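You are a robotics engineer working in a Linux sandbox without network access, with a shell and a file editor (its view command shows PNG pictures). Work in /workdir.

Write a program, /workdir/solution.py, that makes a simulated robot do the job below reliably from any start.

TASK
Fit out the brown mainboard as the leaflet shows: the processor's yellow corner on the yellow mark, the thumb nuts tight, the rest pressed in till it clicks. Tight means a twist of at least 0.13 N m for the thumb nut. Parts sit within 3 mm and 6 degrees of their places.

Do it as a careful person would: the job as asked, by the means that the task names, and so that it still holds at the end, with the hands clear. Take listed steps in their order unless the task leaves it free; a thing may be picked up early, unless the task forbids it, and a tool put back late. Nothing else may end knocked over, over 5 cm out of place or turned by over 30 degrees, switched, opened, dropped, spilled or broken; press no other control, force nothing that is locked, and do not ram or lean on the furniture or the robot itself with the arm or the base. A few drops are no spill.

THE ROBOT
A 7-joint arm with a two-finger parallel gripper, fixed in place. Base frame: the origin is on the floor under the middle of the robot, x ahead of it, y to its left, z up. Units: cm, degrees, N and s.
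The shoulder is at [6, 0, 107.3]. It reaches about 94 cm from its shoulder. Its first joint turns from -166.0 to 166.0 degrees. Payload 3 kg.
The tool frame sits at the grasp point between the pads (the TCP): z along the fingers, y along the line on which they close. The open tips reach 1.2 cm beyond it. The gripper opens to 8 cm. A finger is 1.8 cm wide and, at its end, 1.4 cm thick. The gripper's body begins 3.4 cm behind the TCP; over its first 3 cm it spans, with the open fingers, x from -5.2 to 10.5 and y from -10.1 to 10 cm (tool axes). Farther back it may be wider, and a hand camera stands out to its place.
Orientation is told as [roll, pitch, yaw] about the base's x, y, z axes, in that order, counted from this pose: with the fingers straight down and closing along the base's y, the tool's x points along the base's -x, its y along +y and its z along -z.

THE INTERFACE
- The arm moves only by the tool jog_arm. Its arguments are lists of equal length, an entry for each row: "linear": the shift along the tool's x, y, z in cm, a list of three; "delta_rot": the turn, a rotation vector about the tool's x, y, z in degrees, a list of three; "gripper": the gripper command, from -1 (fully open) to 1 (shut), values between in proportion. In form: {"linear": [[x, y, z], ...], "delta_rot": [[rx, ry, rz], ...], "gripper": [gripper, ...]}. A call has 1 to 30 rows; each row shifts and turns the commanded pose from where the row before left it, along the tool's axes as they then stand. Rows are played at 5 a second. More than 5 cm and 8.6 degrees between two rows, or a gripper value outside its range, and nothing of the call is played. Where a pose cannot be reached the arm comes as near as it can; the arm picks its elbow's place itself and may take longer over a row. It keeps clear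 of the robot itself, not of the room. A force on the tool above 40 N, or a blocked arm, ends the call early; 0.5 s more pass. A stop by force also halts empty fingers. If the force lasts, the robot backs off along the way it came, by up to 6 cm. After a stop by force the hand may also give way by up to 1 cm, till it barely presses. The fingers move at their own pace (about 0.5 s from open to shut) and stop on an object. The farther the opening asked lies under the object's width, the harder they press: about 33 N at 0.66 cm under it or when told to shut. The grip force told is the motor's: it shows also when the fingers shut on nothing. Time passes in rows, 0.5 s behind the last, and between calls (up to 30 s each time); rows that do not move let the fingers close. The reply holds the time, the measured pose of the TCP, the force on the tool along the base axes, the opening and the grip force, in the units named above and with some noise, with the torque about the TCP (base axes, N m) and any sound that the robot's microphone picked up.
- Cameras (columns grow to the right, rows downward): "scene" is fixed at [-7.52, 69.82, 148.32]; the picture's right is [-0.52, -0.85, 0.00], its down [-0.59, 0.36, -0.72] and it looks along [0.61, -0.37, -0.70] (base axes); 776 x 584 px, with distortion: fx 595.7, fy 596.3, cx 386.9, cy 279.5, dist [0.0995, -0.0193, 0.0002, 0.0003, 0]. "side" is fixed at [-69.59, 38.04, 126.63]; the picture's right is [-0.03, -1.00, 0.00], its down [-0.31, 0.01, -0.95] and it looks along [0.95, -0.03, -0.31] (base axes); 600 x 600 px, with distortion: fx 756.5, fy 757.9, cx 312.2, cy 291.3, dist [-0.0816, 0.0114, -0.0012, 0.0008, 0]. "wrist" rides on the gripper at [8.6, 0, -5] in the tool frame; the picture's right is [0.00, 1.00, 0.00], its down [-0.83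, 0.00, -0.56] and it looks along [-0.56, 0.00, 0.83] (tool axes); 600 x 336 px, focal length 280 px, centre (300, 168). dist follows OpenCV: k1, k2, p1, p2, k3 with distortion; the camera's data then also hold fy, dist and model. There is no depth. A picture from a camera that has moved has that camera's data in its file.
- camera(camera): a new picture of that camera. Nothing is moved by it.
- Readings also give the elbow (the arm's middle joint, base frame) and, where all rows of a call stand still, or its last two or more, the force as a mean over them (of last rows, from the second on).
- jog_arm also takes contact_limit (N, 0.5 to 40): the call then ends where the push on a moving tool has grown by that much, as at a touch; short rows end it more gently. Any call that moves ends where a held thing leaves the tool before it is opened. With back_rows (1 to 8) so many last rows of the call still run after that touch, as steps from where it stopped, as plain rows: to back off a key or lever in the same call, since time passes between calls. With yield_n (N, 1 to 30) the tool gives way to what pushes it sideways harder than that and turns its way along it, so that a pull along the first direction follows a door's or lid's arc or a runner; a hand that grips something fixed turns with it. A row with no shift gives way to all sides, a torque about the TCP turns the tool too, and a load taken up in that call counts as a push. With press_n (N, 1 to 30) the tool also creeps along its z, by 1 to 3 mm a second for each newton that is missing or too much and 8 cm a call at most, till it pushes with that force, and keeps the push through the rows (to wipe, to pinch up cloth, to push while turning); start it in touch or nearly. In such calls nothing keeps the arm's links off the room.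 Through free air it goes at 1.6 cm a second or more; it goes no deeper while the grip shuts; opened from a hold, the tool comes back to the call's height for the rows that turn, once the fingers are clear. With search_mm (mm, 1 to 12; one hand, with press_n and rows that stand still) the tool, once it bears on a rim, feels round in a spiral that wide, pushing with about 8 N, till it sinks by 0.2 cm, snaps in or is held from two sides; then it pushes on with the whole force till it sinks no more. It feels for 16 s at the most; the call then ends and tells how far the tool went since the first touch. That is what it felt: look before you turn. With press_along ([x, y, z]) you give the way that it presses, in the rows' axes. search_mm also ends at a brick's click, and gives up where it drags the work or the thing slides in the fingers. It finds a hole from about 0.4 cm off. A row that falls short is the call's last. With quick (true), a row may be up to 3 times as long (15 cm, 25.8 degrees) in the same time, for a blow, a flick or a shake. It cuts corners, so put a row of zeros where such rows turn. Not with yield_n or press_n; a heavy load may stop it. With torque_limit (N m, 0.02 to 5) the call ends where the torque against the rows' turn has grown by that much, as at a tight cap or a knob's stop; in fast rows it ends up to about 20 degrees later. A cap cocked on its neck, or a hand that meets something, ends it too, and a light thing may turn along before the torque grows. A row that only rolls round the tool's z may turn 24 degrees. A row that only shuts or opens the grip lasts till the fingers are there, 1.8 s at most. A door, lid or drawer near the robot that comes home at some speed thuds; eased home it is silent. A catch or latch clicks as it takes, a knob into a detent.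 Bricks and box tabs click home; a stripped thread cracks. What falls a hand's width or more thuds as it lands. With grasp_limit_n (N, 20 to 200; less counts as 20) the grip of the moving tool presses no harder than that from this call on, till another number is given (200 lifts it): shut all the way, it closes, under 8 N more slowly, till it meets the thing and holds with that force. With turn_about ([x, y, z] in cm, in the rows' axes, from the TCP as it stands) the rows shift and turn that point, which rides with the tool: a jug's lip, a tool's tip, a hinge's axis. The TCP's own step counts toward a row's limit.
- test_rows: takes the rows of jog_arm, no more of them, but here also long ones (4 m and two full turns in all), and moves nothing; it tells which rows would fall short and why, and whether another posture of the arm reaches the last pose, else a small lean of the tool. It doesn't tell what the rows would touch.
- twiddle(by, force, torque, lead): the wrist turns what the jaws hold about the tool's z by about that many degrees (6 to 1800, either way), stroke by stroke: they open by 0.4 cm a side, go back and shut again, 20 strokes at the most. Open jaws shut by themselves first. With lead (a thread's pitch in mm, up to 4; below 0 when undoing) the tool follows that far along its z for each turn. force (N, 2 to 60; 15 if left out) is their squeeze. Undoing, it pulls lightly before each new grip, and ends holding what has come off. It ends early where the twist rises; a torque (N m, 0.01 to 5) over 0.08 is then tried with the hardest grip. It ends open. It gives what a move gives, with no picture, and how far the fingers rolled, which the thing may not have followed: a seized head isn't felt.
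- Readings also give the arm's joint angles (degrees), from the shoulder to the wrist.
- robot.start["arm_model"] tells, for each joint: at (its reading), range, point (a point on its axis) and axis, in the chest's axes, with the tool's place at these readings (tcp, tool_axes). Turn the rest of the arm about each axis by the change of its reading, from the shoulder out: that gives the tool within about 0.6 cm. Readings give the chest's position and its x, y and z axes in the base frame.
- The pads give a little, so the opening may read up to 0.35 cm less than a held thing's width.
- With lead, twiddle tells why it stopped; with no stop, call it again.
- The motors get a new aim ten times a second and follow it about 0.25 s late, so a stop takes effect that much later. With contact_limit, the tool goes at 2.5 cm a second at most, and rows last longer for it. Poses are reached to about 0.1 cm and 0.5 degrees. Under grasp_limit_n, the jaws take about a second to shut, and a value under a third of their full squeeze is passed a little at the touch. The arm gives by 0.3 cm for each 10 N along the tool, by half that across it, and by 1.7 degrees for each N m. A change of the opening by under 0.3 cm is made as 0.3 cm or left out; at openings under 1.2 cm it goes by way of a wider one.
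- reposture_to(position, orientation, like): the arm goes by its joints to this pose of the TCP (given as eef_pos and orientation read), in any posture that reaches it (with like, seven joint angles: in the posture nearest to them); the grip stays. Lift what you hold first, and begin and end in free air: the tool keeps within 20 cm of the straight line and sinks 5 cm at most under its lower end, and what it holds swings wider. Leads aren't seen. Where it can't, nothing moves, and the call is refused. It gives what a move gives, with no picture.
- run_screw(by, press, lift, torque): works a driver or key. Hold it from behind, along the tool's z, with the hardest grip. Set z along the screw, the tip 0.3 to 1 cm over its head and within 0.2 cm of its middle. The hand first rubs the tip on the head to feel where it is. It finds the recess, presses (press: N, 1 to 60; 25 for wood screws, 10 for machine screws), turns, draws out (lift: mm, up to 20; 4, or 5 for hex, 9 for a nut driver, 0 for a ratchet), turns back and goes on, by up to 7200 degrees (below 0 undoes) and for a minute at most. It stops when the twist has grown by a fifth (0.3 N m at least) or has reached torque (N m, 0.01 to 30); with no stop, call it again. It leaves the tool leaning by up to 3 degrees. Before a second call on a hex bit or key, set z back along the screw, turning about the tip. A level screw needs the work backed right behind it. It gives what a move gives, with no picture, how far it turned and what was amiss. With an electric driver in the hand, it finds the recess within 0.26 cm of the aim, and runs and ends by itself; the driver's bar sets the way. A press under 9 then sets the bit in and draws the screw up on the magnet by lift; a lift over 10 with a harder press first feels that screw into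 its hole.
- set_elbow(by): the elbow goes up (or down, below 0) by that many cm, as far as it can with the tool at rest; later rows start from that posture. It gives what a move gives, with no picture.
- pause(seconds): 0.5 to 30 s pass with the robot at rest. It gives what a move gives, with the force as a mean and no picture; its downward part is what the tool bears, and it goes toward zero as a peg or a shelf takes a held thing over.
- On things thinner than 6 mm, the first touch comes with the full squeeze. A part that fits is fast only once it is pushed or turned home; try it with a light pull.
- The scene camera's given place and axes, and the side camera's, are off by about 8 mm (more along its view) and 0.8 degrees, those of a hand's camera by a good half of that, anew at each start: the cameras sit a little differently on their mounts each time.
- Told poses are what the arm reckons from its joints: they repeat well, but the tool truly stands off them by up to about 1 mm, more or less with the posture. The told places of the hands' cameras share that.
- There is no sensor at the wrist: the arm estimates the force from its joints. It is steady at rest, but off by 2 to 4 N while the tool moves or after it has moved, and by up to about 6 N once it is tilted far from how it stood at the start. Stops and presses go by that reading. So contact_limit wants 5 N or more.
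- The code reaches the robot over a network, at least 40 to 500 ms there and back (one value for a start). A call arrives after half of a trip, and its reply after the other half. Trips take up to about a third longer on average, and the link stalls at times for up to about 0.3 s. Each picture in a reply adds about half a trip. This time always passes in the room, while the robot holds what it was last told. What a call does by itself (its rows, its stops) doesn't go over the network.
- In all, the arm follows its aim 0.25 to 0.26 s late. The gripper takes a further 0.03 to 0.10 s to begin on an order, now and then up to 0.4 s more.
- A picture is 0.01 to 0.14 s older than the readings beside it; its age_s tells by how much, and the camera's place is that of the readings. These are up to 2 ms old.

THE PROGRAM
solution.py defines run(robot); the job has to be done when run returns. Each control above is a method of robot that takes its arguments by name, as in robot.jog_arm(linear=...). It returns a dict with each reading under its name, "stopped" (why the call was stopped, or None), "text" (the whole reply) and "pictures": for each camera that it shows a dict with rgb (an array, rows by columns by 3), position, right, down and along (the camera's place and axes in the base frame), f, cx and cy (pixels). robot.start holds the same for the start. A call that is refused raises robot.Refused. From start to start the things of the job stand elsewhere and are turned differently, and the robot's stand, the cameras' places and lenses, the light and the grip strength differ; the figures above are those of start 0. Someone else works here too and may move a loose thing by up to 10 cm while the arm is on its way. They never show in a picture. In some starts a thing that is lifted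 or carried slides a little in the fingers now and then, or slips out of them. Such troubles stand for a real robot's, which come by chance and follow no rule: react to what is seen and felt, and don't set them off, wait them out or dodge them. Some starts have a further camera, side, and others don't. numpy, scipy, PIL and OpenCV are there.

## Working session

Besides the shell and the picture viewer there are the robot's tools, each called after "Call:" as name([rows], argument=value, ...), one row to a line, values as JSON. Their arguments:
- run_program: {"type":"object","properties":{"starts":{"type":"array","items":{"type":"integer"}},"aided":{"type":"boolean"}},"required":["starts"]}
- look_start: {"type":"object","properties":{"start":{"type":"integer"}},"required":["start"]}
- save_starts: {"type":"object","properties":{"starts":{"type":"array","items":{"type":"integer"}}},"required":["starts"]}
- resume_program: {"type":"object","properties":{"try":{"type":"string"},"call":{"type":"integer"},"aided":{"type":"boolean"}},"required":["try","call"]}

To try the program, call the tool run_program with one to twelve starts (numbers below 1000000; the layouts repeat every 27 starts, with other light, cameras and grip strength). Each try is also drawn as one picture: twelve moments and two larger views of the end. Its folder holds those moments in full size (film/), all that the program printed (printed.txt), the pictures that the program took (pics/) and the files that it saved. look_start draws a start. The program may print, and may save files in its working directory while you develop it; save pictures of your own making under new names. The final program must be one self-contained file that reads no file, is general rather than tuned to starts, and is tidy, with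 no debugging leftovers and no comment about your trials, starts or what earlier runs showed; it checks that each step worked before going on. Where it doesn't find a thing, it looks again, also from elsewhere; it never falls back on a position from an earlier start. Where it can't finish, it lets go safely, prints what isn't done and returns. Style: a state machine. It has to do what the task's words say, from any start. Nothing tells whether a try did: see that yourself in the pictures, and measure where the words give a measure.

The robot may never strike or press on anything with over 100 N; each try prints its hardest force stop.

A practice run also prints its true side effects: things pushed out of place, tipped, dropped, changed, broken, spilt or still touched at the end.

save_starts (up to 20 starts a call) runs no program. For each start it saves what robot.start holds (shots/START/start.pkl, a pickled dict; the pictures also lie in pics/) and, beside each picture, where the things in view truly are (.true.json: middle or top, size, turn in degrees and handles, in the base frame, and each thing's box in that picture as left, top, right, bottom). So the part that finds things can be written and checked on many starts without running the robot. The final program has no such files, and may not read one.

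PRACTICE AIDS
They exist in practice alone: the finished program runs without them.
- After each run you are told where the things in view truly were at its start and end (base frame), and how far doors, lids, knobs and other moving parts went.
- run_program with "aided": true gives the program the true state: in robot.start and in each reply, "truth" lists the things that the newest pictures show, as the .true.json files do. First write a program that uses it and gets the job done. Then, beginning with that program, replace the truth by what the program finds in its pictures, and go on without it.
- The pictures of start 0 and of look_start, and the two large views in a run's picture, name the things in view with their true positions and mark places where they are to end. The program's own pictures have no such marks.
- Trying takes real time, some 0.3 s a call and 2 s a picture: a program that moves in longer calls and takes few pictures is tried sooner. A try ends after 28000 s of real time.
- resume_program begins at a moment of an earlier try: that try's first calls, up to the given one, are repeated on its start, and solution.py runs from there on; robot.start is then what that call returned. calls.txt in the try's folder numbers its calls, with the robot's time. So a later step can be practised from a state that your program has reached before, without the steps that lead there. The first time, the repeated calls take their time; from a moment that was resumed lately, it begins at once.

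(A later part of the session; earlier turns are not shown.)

View /workdir/view/scenes2.jpg

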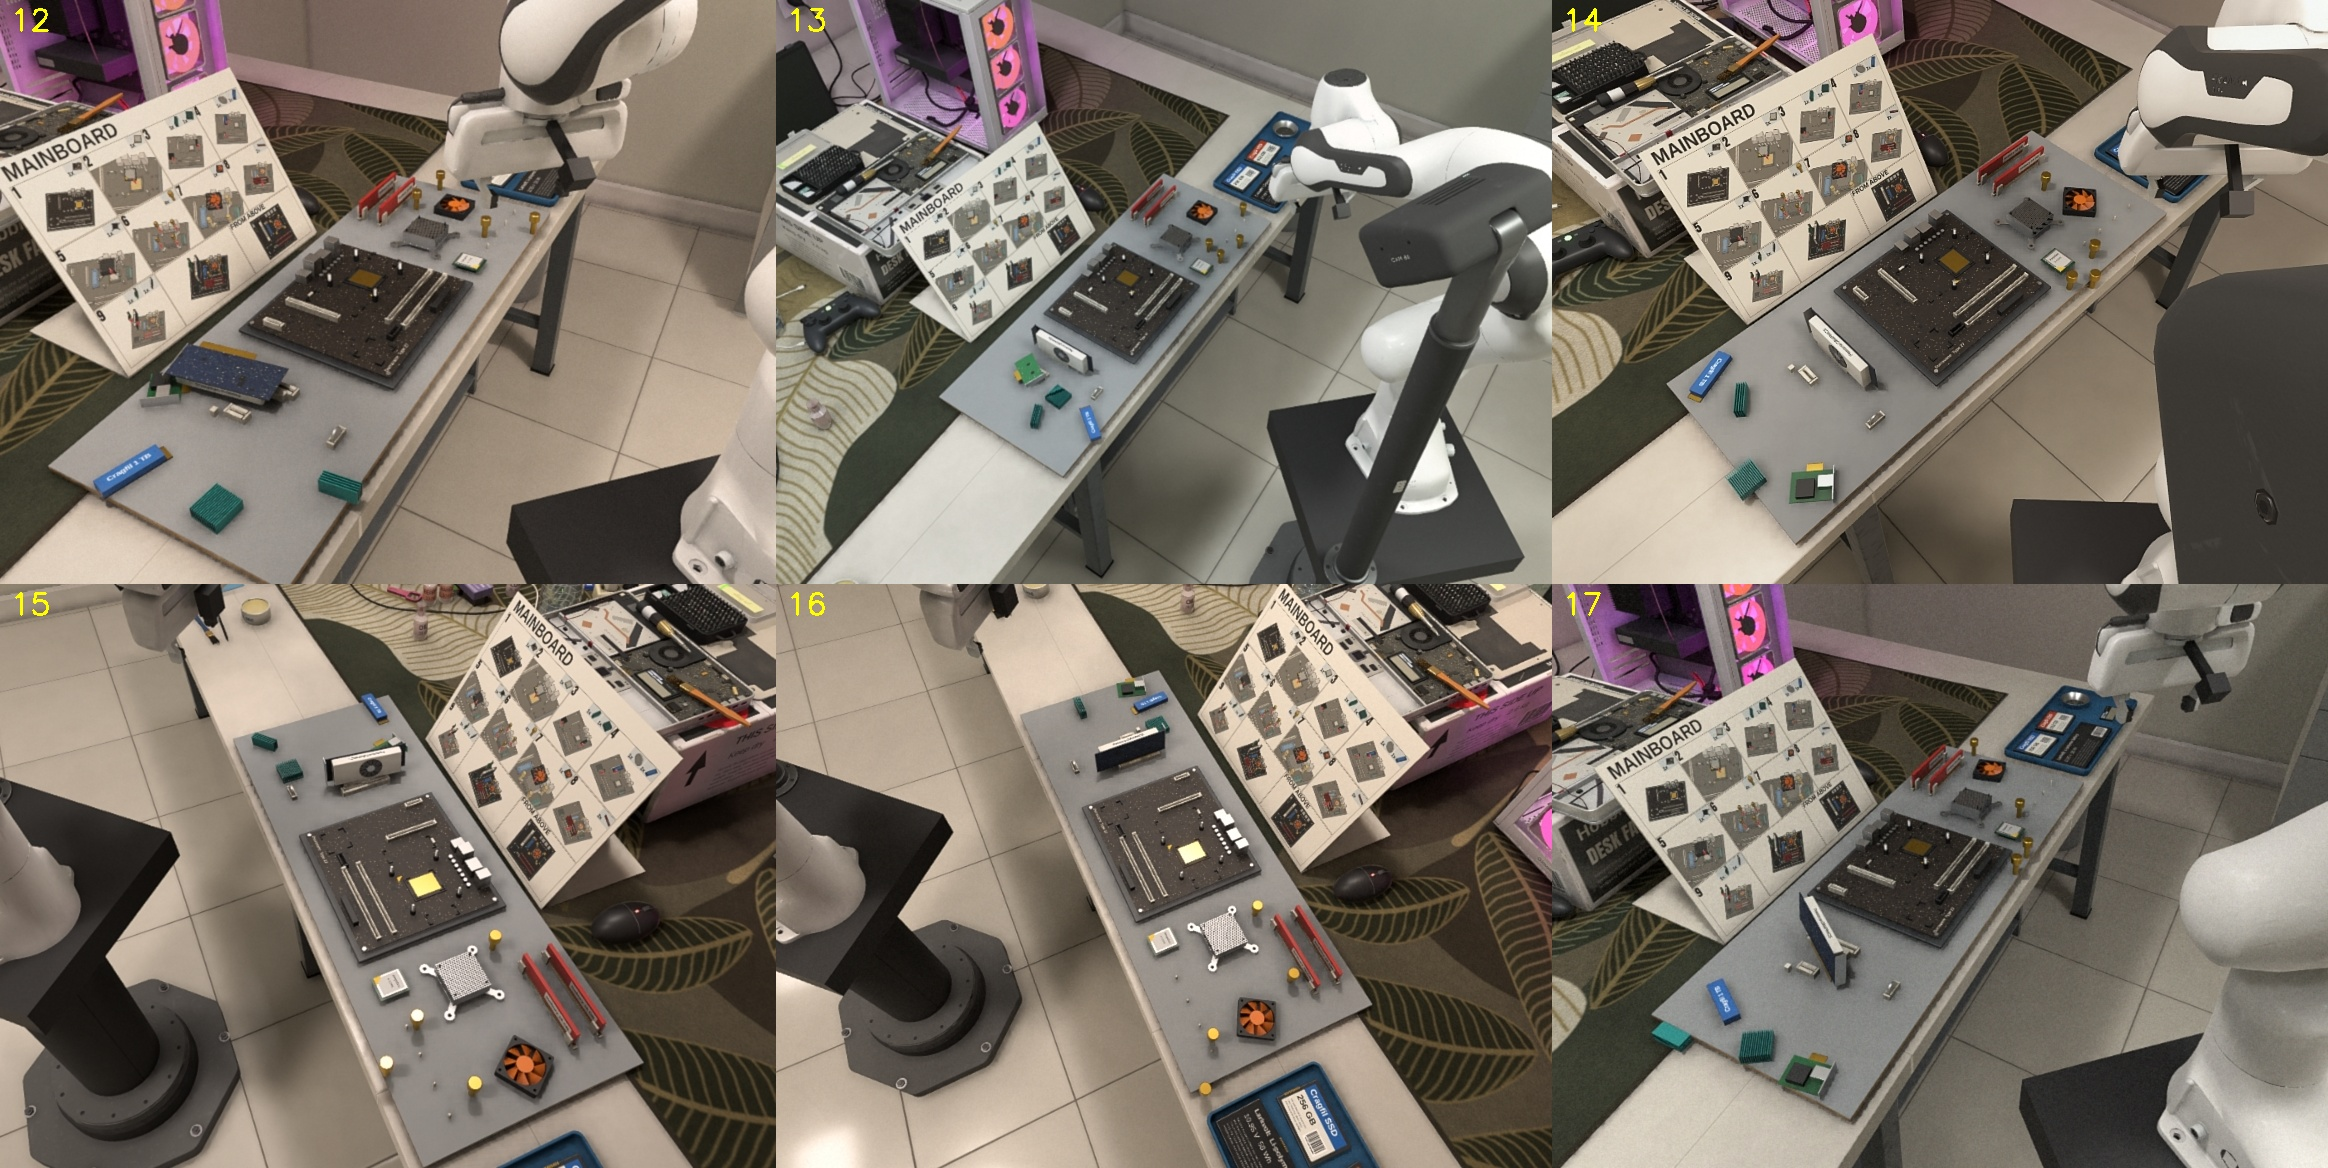

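View /workdir/view/scenes3.jpg

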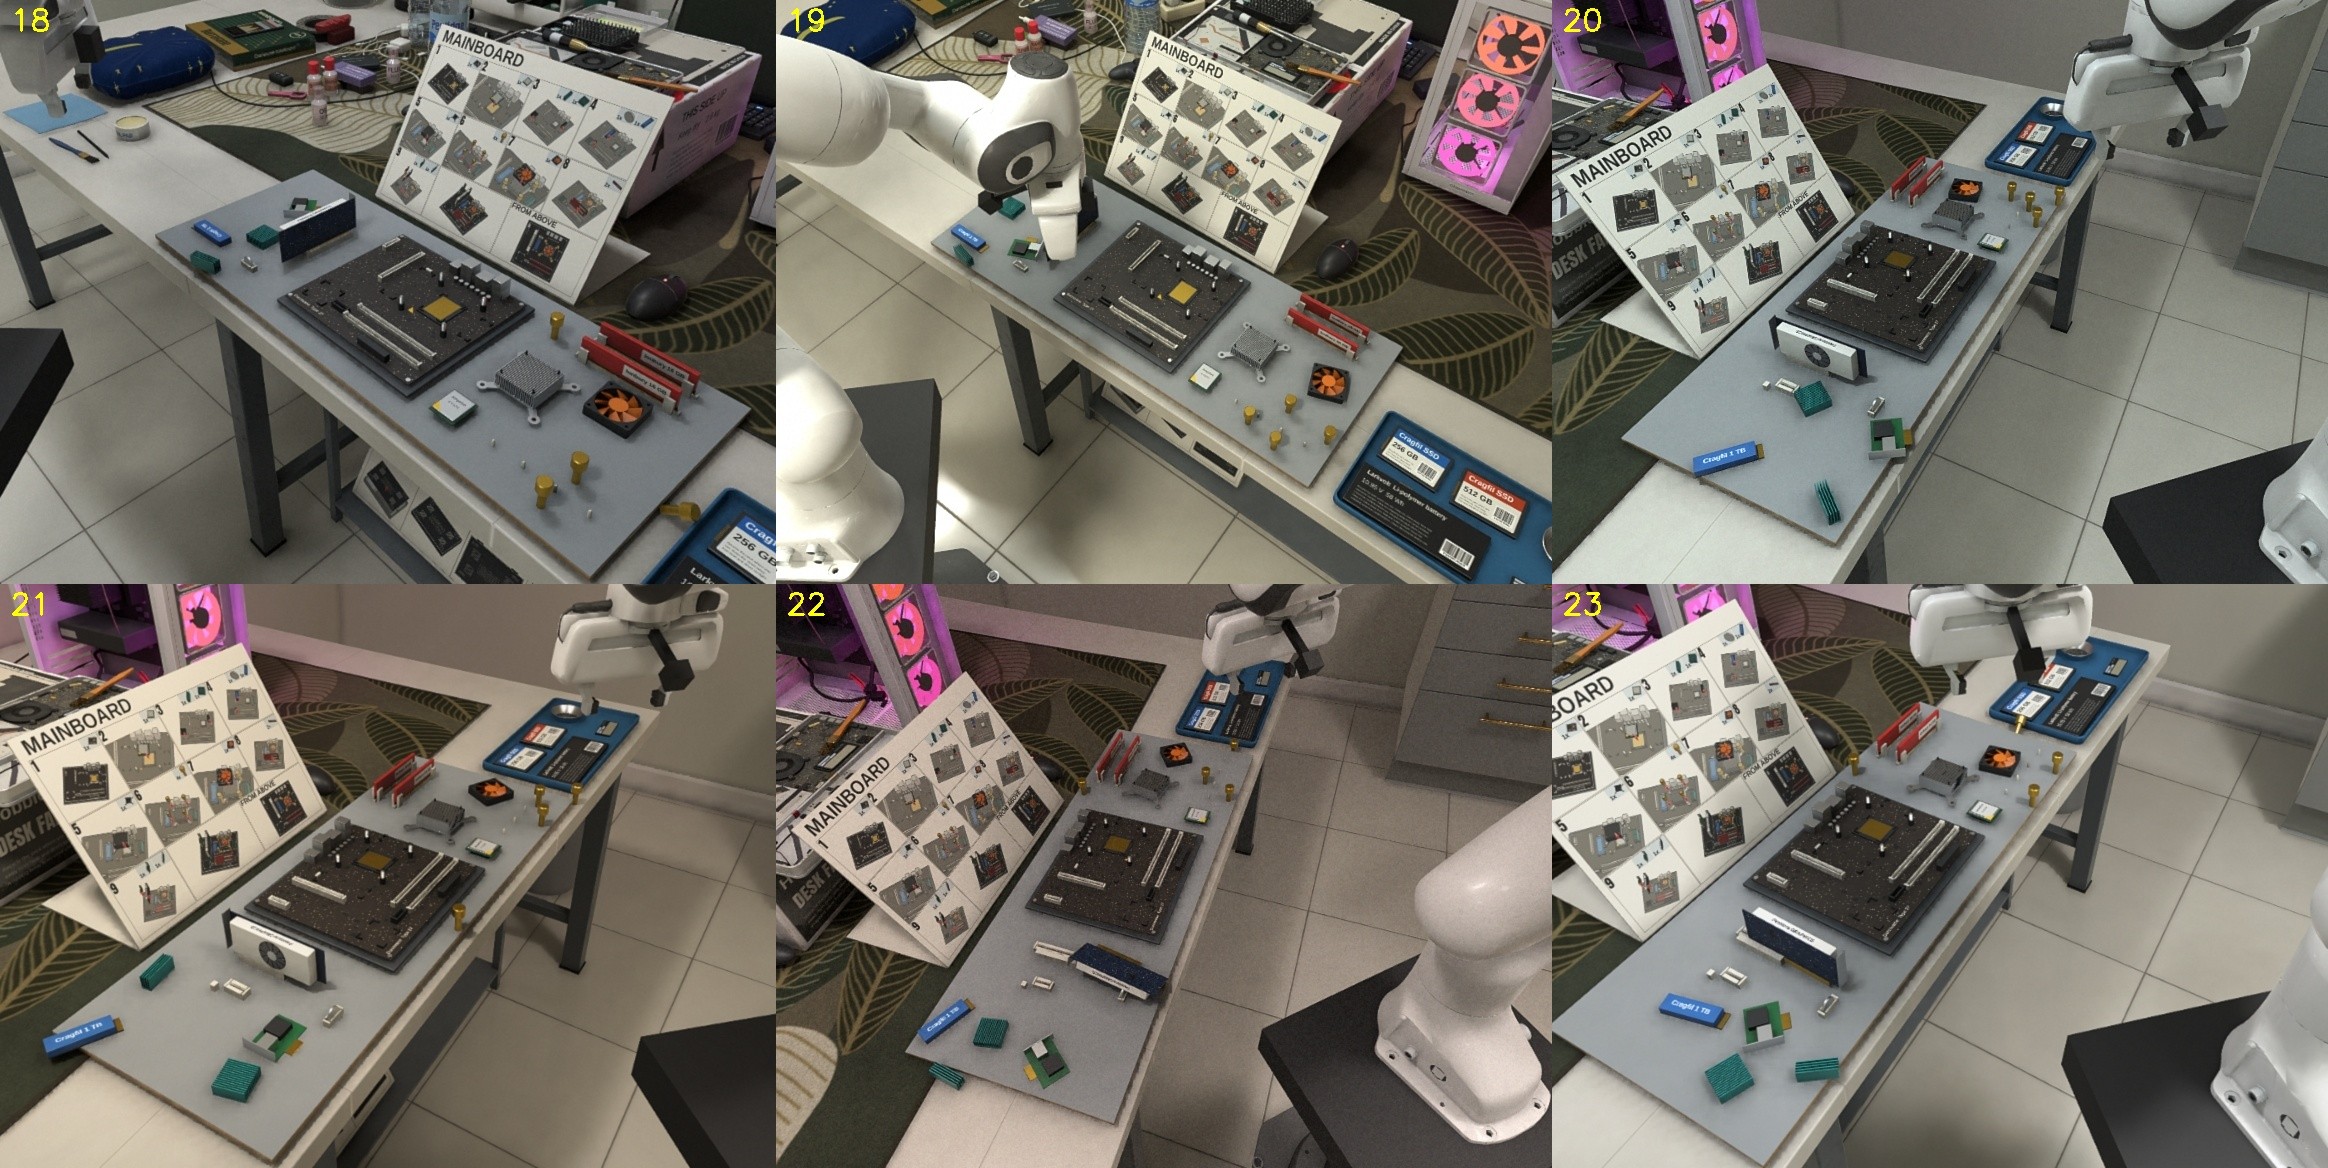

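```bash
cd /workdir; cat > tab.py <<'E'
import json,pickle,glob,numpy as np
def things(s):
    T={}
    for f in glob.glob(f'shots/{s}/pics/*.true.json'):
        for t in json.load(open(f))['things']:
            T[(t['name'],tuple(t['centre']))]=t
    return list(T.values())
if __name__=='__main__':
  c=np.sqrt(.5)
  rows={}
  for s in range(27):
    T=things(s)
    m=sorted([t for t in T if t['name']=='memory stick'],key=lambda t:t['centre'][0])[0]
    B=np.array(m['centre'][:2])+np.array([61.2-88.2,35-21.1])
    print(s,B.round(1),round(np.hypot(B[0]-6,B[1]),1),[ (t['centre'],t['yaw']) for t in T if 'mainboard' in t['name']], set(t['name'] for t in T)-{'processor','finned cooler','thumb nut','orange fan','memory stick','graphics card','network card','blue drive','square heat sink','narrow heat sink','coin cell','brown mainboard'})
    for t in T:
        d=np.array(t['centre'][:2])-B
        rows.setdefault(t['name'],[]).append(f"{s}:({c*(d[0]-d[1]):.0f},{c*(d[0]+d[1]):.0f},{t['centre'][2]}|{(t['yaw']+45+180)%360-180:.0f},{t['tilt']})")
  for k,v in rows.items():
    if k in('memory stick',): v=v[:4]
    if k=='thumb nut': v=[x for x in v if '75.3' not in x or not x.endswith(',0)')]
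    print(k,' '.join(v))
E
python3 tab.py
```

```text
0 [61.2 35. ] 65.4 [] set()
1 [57.7 31.4] 60.5 [] set()
2 [47.1 35. ] 54.0 [] {'laptop battery'}
3 [47.1 42. ] 58.8 [([47.0, 42.1, 75.7], -45.0)] set()
4 [50.6 31.4] 54.5 [([50.6, 31.5, 75.7], -45.0)] set()
5 [50.6 38.5] 58.9 [] set()
6 [54.2 27.9] 55.7 [([54.1, 28.0, 75.7], -45.0)] set()
7 [57.7 38.5] 64.5 [([57.6, 38.5, 75.7], -45.0)] set()
8 [47.1 35. ] 54.0 [([47.0, 35.0, 75.7], -45.0)] set()
9 [50.6 38.5] 58.9 [([50.5, 38.6, 75.7], -45.0)] set()
10 [36.5 52.7] 60.9 [([36.4, 52.7, 75.7], -45.0)] set()
11 [50.6 38.5] 58.9 [([50.6, 38.5, 75.7], -45.0)] set()
12 [54.2 27.9] 55.7 [([54.1, 28.0, 75.7], -45.0)] set()
13 [50.6 45.6] 63.8 [] set()
14 [50.6 31.5] 54.6 [([50.5, 31.5, 75.7], -45.0)] set()
15 [54.2 27.9] 55.7 [] set()
16 [57.7 31.5] 60.5 [] set()
17 [57.7 24.4] 57.2 [] set()
18 [61.2 27.9] 61.9 [] set()
19 [54.2 35. ] 59.6 [([54.1, 35.0, 75.7], -45.0)] set()
20 [61.2 35. ] 65.4 [] set()
21 [50.6 45.6] 63.8 [([50.5, 45.6, 75.7], -45.0)] set()
22 [54.2 27.9] 55.7 [([54.1, 27.9, 75.7], -45.0)] set()
23 [50.6 38.5] 58.9 [([50.5, 38.6, 75.7], -45.0)] set()
24 [57.7 38.5] 64.5 [([57.6, 38.6, 75.7], -45.0)] set()
25 [57.7 38.5] 64.5 [] set()
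26 [50.6 38.5] 58.9 [([50.6, 38.5, 75.7], -45.0)] set()
processor 0:(18,-9,74.4|0,0) 1:(18,-10,74.4|0,0) 2:(18,-10,74.4|0,0) 3:(18,-10,74.4|0,0) 4:(18,-9,74.4|0,0) 5:(18,-9,74.4|0,0) 6:(18,-10,74.4|0,0) 7:(18,-10,74.4|0,0) 8:(18,-10,74.4|0,0) 9:(18,-9,74.4|0,0) 10:(18,-10,74.4|0,0) 11:(18,-9,74.4|0,0) 12:(18,-10,74.4|0,0) 13:(18,-9,74.4|0,0) 14:(18,-10,74.4|0,0) 15:(18,-10,74.4|0,0) 16:(18,-10,74.4|0,0) 17:(18,-10,74.4|0,0) 18:(18,-9,74.4|0,0) 19:(18,-10,74.4|0,0) 20:(18,-9,74.4|0,0) 21:(18,-9,74.4|0,0) 22:(18,-10,74.4|0,0) 23:(18,-9,74.4|0,0) 24:(18,-10,74.4|0,0) 25:(18,-10,74.4|0,0) 26:(18,-9,74.4|0,0)
finned cooler 0:(20,2,75.0|2,0) 1:(21,-0,75.0|0,0) 2:(21,-0,75.0|0,0) 3:(21,0,75.0|0,0) 4:(21,0,75.0|0,0) 5:(21,0,75.0|0,0) 6:(21,-0,75.0|0,0) 7:(21,-0,75.0|0,0) 8:(21,-0,75.0|0,0) 9:(21,0,75.0|0,0) 10:(21,-0,75.0|0,0) 11:(21,0,75.0|0,0) 12:(21,-0,75.0|0,0) 13:(21,0,75.0|0,0) 14:(21,0,75.0|0,0) 15:(21,-0,75.0|0,0) 16:(21,-0,75.0|0,0) 17:(21,-0,75.0|0,0) 18:(21,0,75.0|0,0) 19:(21,-0,75.0|0,0) 20:(21,0,75.0|0,0) 21:(21,-0,75.0|0,0) 22:(23,2,75.0|170,0) 23:(21,0,75.0|0,0) 24:(21,-0,75.0|0,0) 25:(21,-0,75.0|0,0) 26:(21,0,75.0|0,0)
thumb nut 5:(19,-16,73.9|-160,0) 14:(19,-16,73.9|-69,0) 16:(42,-14,73.9|21,0) 18:(43,-3,73.5|34,51) 21:(42,-15,73.9|-60,0) 22:(41,-11,73.9|156,0) 23:(43,-3,73.6|123,51)
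orange fan 0:(34,-4,74.1|-82,0) 1:(34,-1,74.1|27,0) 2:(31,-3,74.1|-122,0) 3:(31,2,74.1|0,0) 4:(34,-3,74.1|-97,0) 5:(32,-1,74.1|-56,0) 6:(33,-0,74.1|0,0) 7:(31,2,74.1|109,0) 8:(33,2,74.1|179,0) 9:(31,-2,74.1|100,0) 10:(32,-3,74.1|-83,0) 11:(34,-1,74.1|155,0) 12:(33,-0,74.1|0,0) 13:(33,-0,74.1|0,0) 14:(31,-3,74.1|129,0) 15:(35,2,74.1|-146,0) 16:(36,-2,74.1|-31,0) 17:(35,3,74.1|103,0) 18:(31,4,74.1|92,0) 19:(35,2,74.1|110,0) 20:(32,2,74.1|13,0) 21:(35,-3,74.1|-118,0) 22:(35,0,74.1|-145,0) 23:(31,-5,74.1|-81,0) 24:(32,-1,74.1|98,0) 25:(33,2,74.1|-74,0) 26:(33,-6,74.1|-65,0)
memory stick 0:(29,9,75.2|0,0) 0:(29,13,75.2|0,0) 1:(29,9,75.2|0,0) 1:(29,13,75.2|0,0)
graphics card 0:(-20,1,76.8|0,0) 1:(-21,9,75.6|12,74) 2:(-20,1,76.8|0,0) 3:(-20,1,76.8|0,0) 4:(-20,1,76.8|0,0) 5:(-20,1,76.8|0,0) 6:(-20,1,76.8|0,0) 7:(-22,5,75.4|-180,102) 8:(-20,1,76.8|0,0) 9:(-20,1,76.8|0,0) 10:(-20,1,76.8|0,0) 11:(-20,1,76.8|0,0) 12:(-22,7,75.5|-180,96) 13:(-20,1,76.8|0,0) 14:(-20,1,76.8|0,0) 15:(-21,3,76.8|173,0) 16:(-20,1,76.8|0,0) 17:(-22,2,76.9|147,7) 18:(-20,1,76.8|0,0) 19:(-20,1,76.8|0,0) 20:(-20,1,76.8|0,0) 21:(-20,1,76.8|0,0) 22:(-21,-8,75.3|-11,63) 23:(-19,-3,76.9|179,2) 24:(-21,-9,75.6|-8,57) 25:(-20,1,76.8|0,0) 26:(-20,-7,74.2|-50,90)
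network card 0:(-36,-9,74.1|-172,90) 1:(-36,12,74.1|-152,90) 2:(-25,-5,74.1|-3,90) 3:(-28,11,74.1|-103,90) 4:(-40,-3,74.1|1,90) 5:(-26,2,76.2|0,0) 6:(-38,4,74.1|-97,90) 7:(-39,-10,74.1|-8,90) 8:(-37,-6,74.1|9,90) 9:(-26,13,74.1|33,90) 10:(-39,-4,74.1|-9,90) 11:(-42,12,73.8|0,89) 12:(-26,13,74.1|-143,90) 13:(-27,5,74.7|165,75) 14:(-35,-11,74.1|-40,90) 15:(-27,10,74.1|103,90) 16:(-39,9,74.1|74,90) 17:(-39,-8,74.1|-80,90) 18:(-31,7,74.1|-48,90) 19:(-26,-6,74.1|23,90) 20:(-26,-14,74.1|-147,90) 21:(-29,-7,74.1|-179,90) 22:(-37,-3,74.1|53,90) 23:(-29,-5,74.1|-133,90) 24:(-31,8,73.9|-153,90) 25:(-40,1,74.1|-59,90) 26:(-39,-1,74.1|142,90)
blue drive 0:(-26,13,74.0|-91,0) 1:(-40,-8,74.0|-85,0) 2:(-33,13,74.0|54,0) 3:(-39,-12,74.0|87,0) 4:(-39,-11,74.0|66,0) 5:(-31,-1,74.0|-8,0) 6:(-30,12,74.0|107,0) 7:(-39,4,74.0|-177,0) 8:(-36,-13,74.0|-13,0) 9:(-35,-3,74.0|-81,0) 10:(-31,2,74.0|-86,0) 11:(-41,-3,74.0|-45,0) 12:(-37,7,74.0|-108,0) 13:(-29,-13,74.0|-36,0) 14:(-36,13,74.0|112,0) 15:(-38,12,74.0|-87,0) 16:(-32,10,74.0|-175,0) 17:(-35,9,74.0|-29,0) 18:(-35,-9,74.0|92,0) 19:(-35,-11,74.0|-92,0) 20:(-38,2,74.0|-134,0) 21:(-40,12,74.0|-118,0) 22:(-35,13,74.0|-116,0) 23:(-31,3,74.0|-167,0) 24:(-42,-4,73.8|144,25) 25:(-28,10,74.0|104,0) 26:(-35,12,74.0|73,0)
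square heat sink 0:(-32,-0,74.1|91,0) 1:(-39,-3,74.1|-77,0) 2:(-40,-3,74.1|-55,0) 3:(-33,3,74.1|69,0) 4:(-26,8,74.1|-177,0) 5:(-30,-12,74.1|-85,0) 6:(-33,-7,74.1|-129,0) 7:(-40,-4,74.1|-176,0) 8:(-31,9,74.1|-158,0) 9:(-28,-9,74.1|148,0) 10:(-32,-10,74.1|-103,0) 11:(-31,-8,74.1|173,0) 12:(-37,-4,74.1|-96,0) 13:(-28,-4,74.1|86,0) 14:(-41,-4,74.1|179,0) 15:(-28,-9,74.1|91,0) 16:(-26,9,74.1|-89,0) 17:(-39,0,74.1|125,0) 18:(-28,-4,74.1|-175,0) 19:(-35,-0,74.1|-89,0) 20:(-26,-2,74.1|-123,0) 21:(-36,-7,74.1|-166,0) 22:(-35,6,74.1|-79,0) 23:(-36,-6,74.1|-113,0) 24:(-31,-11,74.1|-57,0) 25:(-29,-0,74.1|-63,0) 26:(-37,-10,74.1|14,0)
narrow heat sink 0:(-42,3,72.7|175,90) 1:(-25,11,74.4|-146,0) 2:(-43,3,72.7|148,90) 3:(-29,-7,74.4|-17,0) 4:(-34,11,74.4|40,0) 5:(-40,9,74.4|-36,0) 6:(-32,-1,74.4|106,0) 7:(-39,13,74.4|100,0) 8:(-38,11,74.4|26,0) 9:(-38,-10,74.4|-143,0) 10:(-29,-4,74.4|107,0) 11:(-31,-1,74.4|51,0) 12:(-29,-14,74.4|7,0) 13:(-34,-3,74.4|-63,0) 14:(-35,6,74.4|142,0) 15:(-37,-11,74.4|132,0) 16:(-37,-4,74.4|-93,0) 17:(-42,11,73.1|-105,90) 18:(-27,-15,74.4|105,0) 19:(-33,-15,74.4|76,0) 20:(-38,-12,74.4|-36,0) 21:(-29,13,74.4|98,0) 22:(-42,9,73.2|-8,6) 23:(-30,-14,74.4|-143,0) 24:(-38,11,74.4|15,0) 25:(-35,-11,74.4|142,0) 26:(-25,8,74.4|-118,0)
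coin cell 0:(-23,-10,74.4|0,0) 1:(-23,-10,74.4|0,0) 2:(-23,-10,74.4|0,0) 3:(-23,-10,74.4|0,0) 4:(-23,-10,74.4|0,0) 5:(-23,-10,74.4|0,0) 6:(-23,-10,74.4|0,0) 7:(-23,-10,74.4|0,0) 8:(-23,-10,74.4|0,0) 9:(-23,-10,74.4|0,0) 10:(-23,-10,74.4|0,0) 11:(-23,-10,74.4|0,0) 12:(-23,-10,74.4|0,0) 13:(-23,-10,74.4|0,0) 14:(-23,-10,74.4|0,0) 15:(-23,-10,74.4|0,0) 16:(-23,-10,74.4|0,0) 17:(-23,-10,74.4|0,0) 18:(-23,-10,74.4|0,0) 19:(-23,-10,74.4|0,0) 20:(-23,-10,74.4|0,0) 21:(-23,-10,74.4|0,0) 22:(-23,-10,74.4|0,7) 23:(-23,-10,74.4|0,0) 24:(-23,-10,74.4|0,3) 25:(-23,-10,74.4|0,0) 26:(-23,-10,74.4|0,0)
laptop battery 2:(55,-10,72.8|1,0)
brown mainboard 3:(-0,0,75.7|0,0) 4:(-0,0,75.7|0,0) 6:(-0,0,75.7|0,0) 7:(-0,-0,75.7|0,0) 8:(-0,-0,75.7|0,0) 9:(-0,0,75.7|0,0) 10:(-0,-0,75.7|0,0) 11:(0,0,75.7|0,0) 12:(-0,0,75.7|0,0) 14:(-0,-0,75.7|0,0) 19:(-0,-0,75.7|0,0) 21:(-0,-0,75.7|0,0) 22:(-0,-0,75.7|0,0) 23:(-0,0,75.7|0,0) 24:(-0,0,75.7|0,0) 26:(0,0,75.7|0,0)
```

```bash
cd /workdir; cat > xlib.py <<'E'
import numpy as np, cv2, pickle, time
from scipy.spatial.transform import Rotation as Rot
R0=np.diag([-1.,1,-1])
def rot(ax,deg): return Rot.from_euler(ax,deg,degrees=True).as_matrix()
def pose(r): return np.array(r['eef_pos'],float), rot('xyz',r['orientation'])@R0
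class X:
    def __init__(s,robot):
        s.r=robot; s.last=robot.start; s.g=-1; s.shots=[]
        s.p,s.R=pose(s.last)
    def show(s,tag=''):
        r=s.last
        print(tag,'t',r['clock'],r['eef_pos'],r['orientation'],'F',r['contact_force'],'w',r['grip_width'],r['finger_force'],'J',r['joint angles'],r['stopped'],list(r.get('pictures',{})))
    def go(s,p,R,g=None,step=4.,turn=8.,n=None,**kw):
        if g is not None: s.g=g
        p=np.array(p,float)
        p0,Ra=pose(s.last)
        rv=Rot.from_matrix(Ra.T@R).as_rotvec()
        n=n or max(1,int(np.ceil(max(np.linalg.norm(p-p0)/step,np.degrees(np.linalg.norm(rv))/turn))))
        lin=[];dr=[]
        for i in range(n):
            Ri=Ra@Rot.from_rotvec(rv*i/n).as_matrix()
            lin.append((Ri.T@(p-p0)/n).tolist()); dr.append(np.degrees(rv/n).tolist())
        for i in range(0,n,30):
            s.last=s.r.jog_arm(linear=lin[i:i+30],delta_rot=dr[i:i+30],gripper=[s.g]*len(lin[i:i+30]),**kw)
            if s.last['stopped']: break
        return s.last
    def shot(s,tag,cam='wrist'):
        s.last=r=s.r.camera(camera=cam)
        d=dict(r['pictures'][cam]); d['tag']=tag; d['eef']=pose(r); d['truth']=r.get('truth'); d['joints']=r['joint angles']
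        s.shots.append(d); return d
    def save(s,name='shots.pkl'):
        pickle.dump(s.shots,open(name,'wb'))
E
cat > e1.py <<'E'
def run(robot):
    x=X(robot); x.show()
    print([m for m in dir(robot) if not m.startswith('_')])
    B=np.array([50.55,38.55,0]); M=rot('z',-45)
    def W(u,v,z): return B+M@np.array([u,v,z])
    def look(tag,u,v,z,d,yaw=45,lean=0):
        # camera axis: straight down when lean=0
        R=rot('z',yaw)@rot('y',34.2-lean)@R0
        al=R@np.array([-.5626,0,.8268])
        p=W(u,v,z)-al*d-R@np.array([8.6,0,-5])
        t=time.time()
        x.go(p,R); x.show(tag); print('  want',p.round(2),time.time()-t)
        t=time.time(); x.shot(tag); print('  shot',time.time()-t)
    print(x.go(x.p+[0,0,1],x.R)['text'])
    for u in(-9,9): look('leaf',u,27,90,24,45,50)
    for u in(-12,0,12):
        look('leaf',u,29,94,17,45,55)
    look('board',0,0,74,30,45,20)
    for u in(-6,6):
      for v in(-6,5):
        look('board',u,v,74,17,45,15)
    look('right',25,0,74,28,45,25)
    look('left',-30,0,74,28,45,25)
    print(x.last['text'])
    x.save()
E
cat xlib.py e1.py > solution.py
```

```text
(no output)
```

Call:
run_program(starts=[5], aided=true)

```text
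start 5: the program crashed; ended at 4 s after 3 calls; force stops 0; side effects: none; picture: runs/003_start5/film.png
truly, at the start (base frame, cm): processor middle [56.6, 19.1, 74.4], turned -45.0 degrees; finned cooler middle [65.8, 23.3, 75.0], turned -45.0 degrees; thumb nut middle [65.3, 6.4, 75.3], turned 176.0 degrees; thumb nut middle [70.1, 35.9, 75.3], turned -14.0 degrees; thumb nut middle [78.9, 18.2, 75.3], turned 41.0 degrees; thumb nut middle [52.7, 13.8, 73.9], turned 155.0 degrees; orange fan middle [72.5, 15.6, 74.1], turned -101.0 degrees; memory stick middle [77.6, 24.6, 75.2], turned -45.0 degrees; memory stick middle [80.5, 27.4, 75.2], turned -45.0 degrees; graphics card middle [36.8, 53.5, 76.8], turned -45.0 degrees; network card middle [33.7, 58.7, 76.2], turned -45.0 degrees; blue drive middle [28.4, 59.6, 74.0], turned -53.0 degrees; square heat sink middle [20.6, 51.1, 74.1], turned -130.0 degrees; narrow heat sink middle [28.4, 72.9, 74.4], turned -81.0 degrees; coin cell middle [27.2, 47.7, 74.4], turned -45.0 degrees
truly, at the end (base frame, cm): processor middle [56.6, 19.1, 74.4], turned -45.0 degrees; finned cooler middle [65.8, 23.3, 75.0], turned -45.0 degrees; thumb nut middle [65.3, 6.4, 75.3], turned 176.0 degrees; thumb nut middle [70.1, 35.9, 75.3], turned -14.0 degrees; thumb nut middle [78.9, 18.2, 75.3], turned 41.0 degrees; thumb nut middle [52.7, 13.8, 73.9], turned 155.0 degrees; orange fan middle [72.5, 15.6, 74.1], turned -101.0 degrees; memory stick middle [77.6, 24.6, 75.2], turned -45.0 degrees; memory stick middle [80.5, 27.4, 75.2], turned -45.0 degrees; graphics card middle [36.8, 53.5, 76.8], turned -45.0 degrees; network card middle [33.7, 58.7, 76.2], turned -45.0 degrees; blue drive middle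 [28.4, 59.6, 74.0], turned -53.0 degrees; square heat sink middle [20.6, 51.1, 74.1], turned -130.0 degrees; narrow heat sink middle [28.4, 72.9, 74.4], turned -81.0 degrees; coin cell middle [27.2, 47.7, 74.4], turned -45.0 degrees; mainboard leaflet middle [68.2, 61.5, 85.7], turned -43.0 degrees
 t 0.0 [11.66, 50.33, 103.58] [0.0, 0.0, 0.0] F [0.0, 0.0, 0.0] w 8.0 0.1 J [77.6, -4.7, 5.9, 129.6, 0.6, 55.1, 83.1] None ['scene', 'wrist', 'side']
['Refused', 'start']
clock: 0.8
eef_pos: [11.64, 50.33, 104.55]
orientation: [0.0, 0.1, -0.1]
contact_force: [-2.0, -0.5, 0.4]
wrist_torque: [0.16, -0.26, 0.01]
grip_width: 8.0
finger_force: 0.0
joint angles: [77.5, -5.4, 6.0, 128.8, 0.7, 56.6, 83.1]
elbow: [6.3, 5.21, 139.49]
joints allow a turn about the tool's z of: [30.0, -290.0]
chest position: [0.02, -0.0, 107.31]
chest axes: [[1.0, 0.0, 0.0], [0.0, 1.0, 0.0], [0.0, 0.0, 1.0]]
leaf t 3.9 [57.11, 57.85, 103.09] [0.1, -15.8, 45.3] F [-2.4, -2.5, 1.0] w 8.0 0.0 J [50.7, 34.4, -2.6, 79.6, 0.9, 50.1, 2.9] None []
  want [ 57.08  57.81 102.95] 1.649864673614502
Traceback (most recent call last):
  File "solution.py", line 47, in run
    for u in(-9,9): look('leaf',u,27,90,24,45,50)
                    ~~~~^^^^^^^^^^^^^^^^^^^^^^^^^
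  File "solution.py", line 45, in look
    t=time.time(); x.shot(tag); print('  shot',time.time()-t)
                   ~~~~~~^^^^^
  File "solution.py", line 29, in shot
    d=dict(r['pictures'][cam]); d['tag']=tag; d['eef']=pose(r); d['truth']=r.get('truth'); d['joints']=r['joint angles']
                                                       ~~~~^^^
  File "solution.py", line 5, in pose
    def pose(r): return np.array(r['eef_pos'],float), rot('xyz',r['orientation'])@R0
                                 ~^^^^^^^^^^^
KeyError: 'eef_pos'
```

```bash
cd /workdir; python3 - <<'E'
s=open('xlib.py').read()
s=s.replace("s.last=r=s.r.camera(camera=cam)","r=s.r.camera(camera=cam); s.camreply=r")
s=s.replace("d['eef']=pose(r); d['truth']=r.get('truth'); d['joints']=r['joint angles']","d['eef']=pose(s.last); d['truth']=r.get('truth'); d['joints']=s.last['joint angles']")
open('xlib.py','w').write(s)
s=open('e1.py').read()
s=s.replace("print(x.last['text'])\n    x.save()","print(x.camreply['text'],list(x.camreply))\n    x.save()")
open('e1.py','w').write(s)
E
cat xlib.py e1.py > solution.py
```

```text
(no output)
```

Call:
run_program(starts=[5], aided=true)

```text
start 5: the program ran to its end; ended at 29 s after 25 calls; force stops 0; side effects: none; picture: runs/004_start5/film.png
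truly, at the start (base frame, cm): processor middle [56.6, 19.1, 74.4], turned -45.0 degrees; finned cooler middle [65.8, 23.3, 75.0], turned -45.0 degrees; thumb nut middle [65.3, 6.4, 75.3], turned 176.0 degrees; thumb nut middle [70.1, 35.9, 75.3], turned -14.0 degrees; thumb nut middle [78.9, 18.2, 75.3], turned 41.0 degrees; thumb nut middle [52.7, 13.8, 73.9], turned 155.0 degrees; orange fan middle [72.5, 15.6, 74.1], turned -101.0 degrees; memory stick middle [77.6, 24.6, 75.2], turned -45.0 degrees; memory stick middle [80.5, 27.4, 75.2], turned -45.0 degrees; graphics card middle [36.8, 53.5, 76.8], turned -45.0 degrees; network card middle [33.7, 58.7, 76.2], turned -45.0 degrees; blue drive middle [28.4, 59.6, 74.0], turned -53.0 degrees; square heat sink middle [20.6, 51.1, 74.1], turned -130.0 degrees; narrow heat sink middle [28.4, 72.9, 74.4], turned -81.0 degrees; coin cell middle [27.2, 47.7, 74.4], turned -45.0 degrees
truly, at the end (base frame, cm): processor middle [56.6, 19.1, 74.4], turned -45.0 degrees; finned cooler middle [65.8, 23.3, 75.0], turned -45.0 degrees; thumb nut middle [65.3, 6.4, 75.3], turned 176.0 degrees; thumb nut middle [70.1, 35.9, 75.3], turned -14.0 degrees; thumb nut middle [78.9, 18.2, 75.3], turned 41.0 degrees; thumb nut middle [52.7, 13.8, 73.9], turned 155.0 degrees; orange fan middle [72.5, 15.6, 74.1], turned -101.0 degrees; memory stick middle [77.6, 24.6, 75.2], turned -45.0 degrees; memory stick middle [80.5, 27.4, 75.2], turned -45.0 degrees; graphics card middle [36.8, 53.5, 76.8], turned -45.0 degrees; network card middle [33.7, 58.7, 76.2], turned -45.0 degrees; blue drive middle [28.4, 59.6, 74.0], turned -53.0 degrees; square heat sink middle [20.6, 51.1, 74.1], turned -130.0 degrees; narrow heat sink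 middle [28.4, 72.9, 74.4], turned -81.0 degrees; coin cell middle [27.2, 47.7, 74.4], turned -45.0 degrees; brown mainboard middle [50.6, 38.5, 75.7], turned -45.0 degrees
-0.7, -1.9, 0.7] w 8.0 0.0 J [51.1, 34.2, -3.0, 80.2, 0.7, 49.7, 3.4] None []
  want [ 57.08  57.81 102.95] 2.2663371562957764
  shot 1.0618808269500732
leaf t 7.2 [69.82, 45.1, 103.09] [0.1, -15.7, 45.0] F [-0.9, -1.1, 0.3] w 8.0 0.1 J [36.5, 36.8, -2.5, 75.6, 5.5, 52.3, -13.1] None []
  want [ 69.81  45.08 102.95] 1.9080228805541992
  shot 1.5421772003173828
leaf t 10.0 [59.77, 64.52, 101.97] [-0.3, -20.9, 45.0] F [-1.5, -1.3, 0.0] w 8.0 0.1 J [51.9, 49.2, -2.3, 58.0, -0.8, 52.0, 6.2] None []
  want [ 59.66  64.63 102.12] 1.5928730964660645
  shot 0.8882839679718018
leaf t 11.4 [68.16, 56.23, 102.13] [0.4, -20.6, 44.9] F [-1.5, -2.0, 0.1] w 8.0 0.0 J [42.2, 48.7, -0.5, 58.6, 2.3, 52.1, -4.1] None []
  want [ 68.14  56.14 102.12] 0.8074631690979004
  shot 0.7292256355285645
leaf t 13.8 [76.52, 47.77, 102.19] [-0.1, -21.1, 45.0] F [-0.8, -2.4, 0.3] w 8.0 0.0 J [33.1, 53.8, 0.6, 49.7, 4.3, 56.0, -13.4] None []
  want [ 76.63  47.66 102.12] 1.287062406539917
  shot 1.2827119827270508
board t 16.9 [48.33, 36.19, 95.22] [-0.4, 14.3, 44.8] F [0.2, 1.4, 0.2] w 8.0 0.0 J [43.2, 17.1, -2.4, 111.8, -0.7, 65.4, -3.6] None []
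  want [48.31 36.31 95.23] 2.0679233074188232
  shot 0.8215780258178711
board t 18.5 [43.57, 40.02, 82.82] [0.0, 19.4, 44.9] F [1.1, 1.7, 0.2] w 8.0 0.0 J [47.5, 30.6, -0.9, 111.1, 1.2, 57.7, 0.9] None []
  want [43.53 40.01 82.87] 0.8469340801239014
  shot 0.6751534938812256
board t 19.9 [51.18, 47.8, 82.95] [0.0, 19.4, 45.0] F [-2.0, 1.2, 0.5] w 8.0 0.0 J [46.8, 47.9, -0.4, 79.9, 0.9, 71.7, 1.1] None []
  want [51.3  47.79 82.87] 0.8339989185333252
  shot 1.2154085636138916
board t 21.7 [52.08, 31.5, 82.81] [0.6, 19.0, 45.2] F [-0.5, 2.5, -1.0] w 8.0 0.1 J [38.1, 31.7, -3.2, 109.4, -1.2, 57.8, -9.2] None []
  want [52.01 31.53 82.87] 1.3319621086120605
  shot 0.6896908283233643
board t 23.1 [59.8, 39.38, 82.92] [-0.2, 19.0, 45.0] F [0.8, -0.7, -0.1] w 8.0 0.1 J [39.7, 49.3, -3.8, 77.6, 0.0, 72.0, -8.3] None []
  want [59.79 39.3  82.87] 1.1313693523406982
  shot 0.9309244155883789
right t 25.3 [65.29, 17.95, 93.06] [-0.2, 9.3, 45.2] F [-0.1, 0.9, 0.9] w 8.0 0.1 J [25.2, 25.6, -8.1, 103.2, -1.1, 59.6, -26.9] None []
  want [65.29 17.93 93.06] 1.2448339462280273
  shot 1.4238698482513428
left t 28.9 [26.47, 57.01, 93.18] [-0.3, 9.1, 44.9] F [1.3, -1.3, 0.5] w 8.0 0.1 J [60.7, 23.5, 9.5, 106.4, -0.2, 58.8, 24.9] None []
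  want [26.4  56.82 93.06] 1.9352338314056396
  shot 0.7906577587127686
taken ['stopped', 'text', 'taken', 'truth', 'pictures']
```

```bash
cd /workdir; ls -R runs | tail -70
```

```text
07_4s.png
08_4s.png
09_4s.png
10_4s.png
11_4s.png

runs/003_start5/pics:
000_scene.json
000_scene.png
000_side.json
000_side.png
000_wrist.json
000_wrist.png
003_wrist.json
003_wrist.png

runs/004_start5:
calls.txt
film
film.png
pics
printed.txt
shots.pkl
solution.py

runs/004_start5/film:
00_0s.png
01_0s.png
02_7s.png
03_7s.png
04_14s.png
05_14s.png
06_20s.png
07_20s.png
08_25s.png
09_25s.png
10_29s.png
11_29s.png

runs/004_start5/pics:
000_scene.json
000_scene.png
000_side.json
000_side.png
000_wrist.json
000_wrist.png
003_wrist.json
003_wrist.png
006_wrist.json
006_wrist.png
008_wrist.json
008_wrist.png
010_wrist.json
010_wrist.png
013_wrist.json
013_wrist.png
015_wrist.json
015_wrist.png
017_wrist.json
017_wrist.png
020_wrist.json
020_wrist.png
022_wrist.json
022_wrist.png
024_wrist.json
024_wrist.png
027_wrist.json
027_wrist.png
029_wrist.json
029_wrist.png
```

```bash
cd /workdir; cat > mont.py <<'E'
import sys,cv2,numpy as np
def mont(ims,cols,out,sc=1.0,labels=None):
    ims=[cv2.resize(i,None,fx=sc,fy=sc,interpolation=cv2.INTER_CUBIC if sc>1 else cv2.INTER_AREA) for i in ims]
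    h=max(i.shape[0] for i in ims); w=max(i.shape[1] for i in ims)
    rows=(len(ims)+cols-1)//cols
    o=np.zeros((rows*h,cols*w,3),np.uint8)
    for k,i in enumerate(ims):
        if i.ndim==2: i=cv2.cvtColor(i,cv2.COLOR_GRAY2BGR)
        i=i.copy()
        if labels: cv2.putText(i,str(labels[k]),(4,16),0,.55,(0,255,255),1,cv2.LINE_AA)
        o[k//cols*h:k//cols*h+i.shape[0],k%cols*w:k%cols*w+i.shape[1]]=i
    cv2.imwrite(out,o,[cv2.IMWRITE_JPEG_QUALITY,92] if out.endswith('jpg') else [])
if __name__=='__main__':
    fs=sys.argv[4:]
    mont([cv2.imread(f) for f in fs],int(sys.argv[2]),sys.argv[1],float(sys.argv[3]),[f.split('/')[-1][:-4] for f in fs])
E
P=runs/004_start5/pics; python3 mont.py view/a.jpg 2 1.6 $P/003_wrist.png $P/006_wrist.png $P/008_wrist.png $P/010_wrist.png $P/013_wrist.png $P/015_wrist.png; python3 mont.py view/b.jpg 2 1.6 $P/017_wrist.png $P/020_wrist.png $P/022_wrist.png $P/024_wrist.png $P/027_wrist.png $P/029_wrist.png; cat runs/004_start5/calls.txt | cut -c1-150 | head
```

```text
1 0.8 s jog_arm
2 4.6 s jog_arm
3 4.8 s camera
4 7.2 s jog_arm
5 7.3 s camera
6 10.0 s jog_arm
7 10.1 s camera
8 11.4 s jog_arm
9 11.5 s camera
10 13.8 s jog_arm
```

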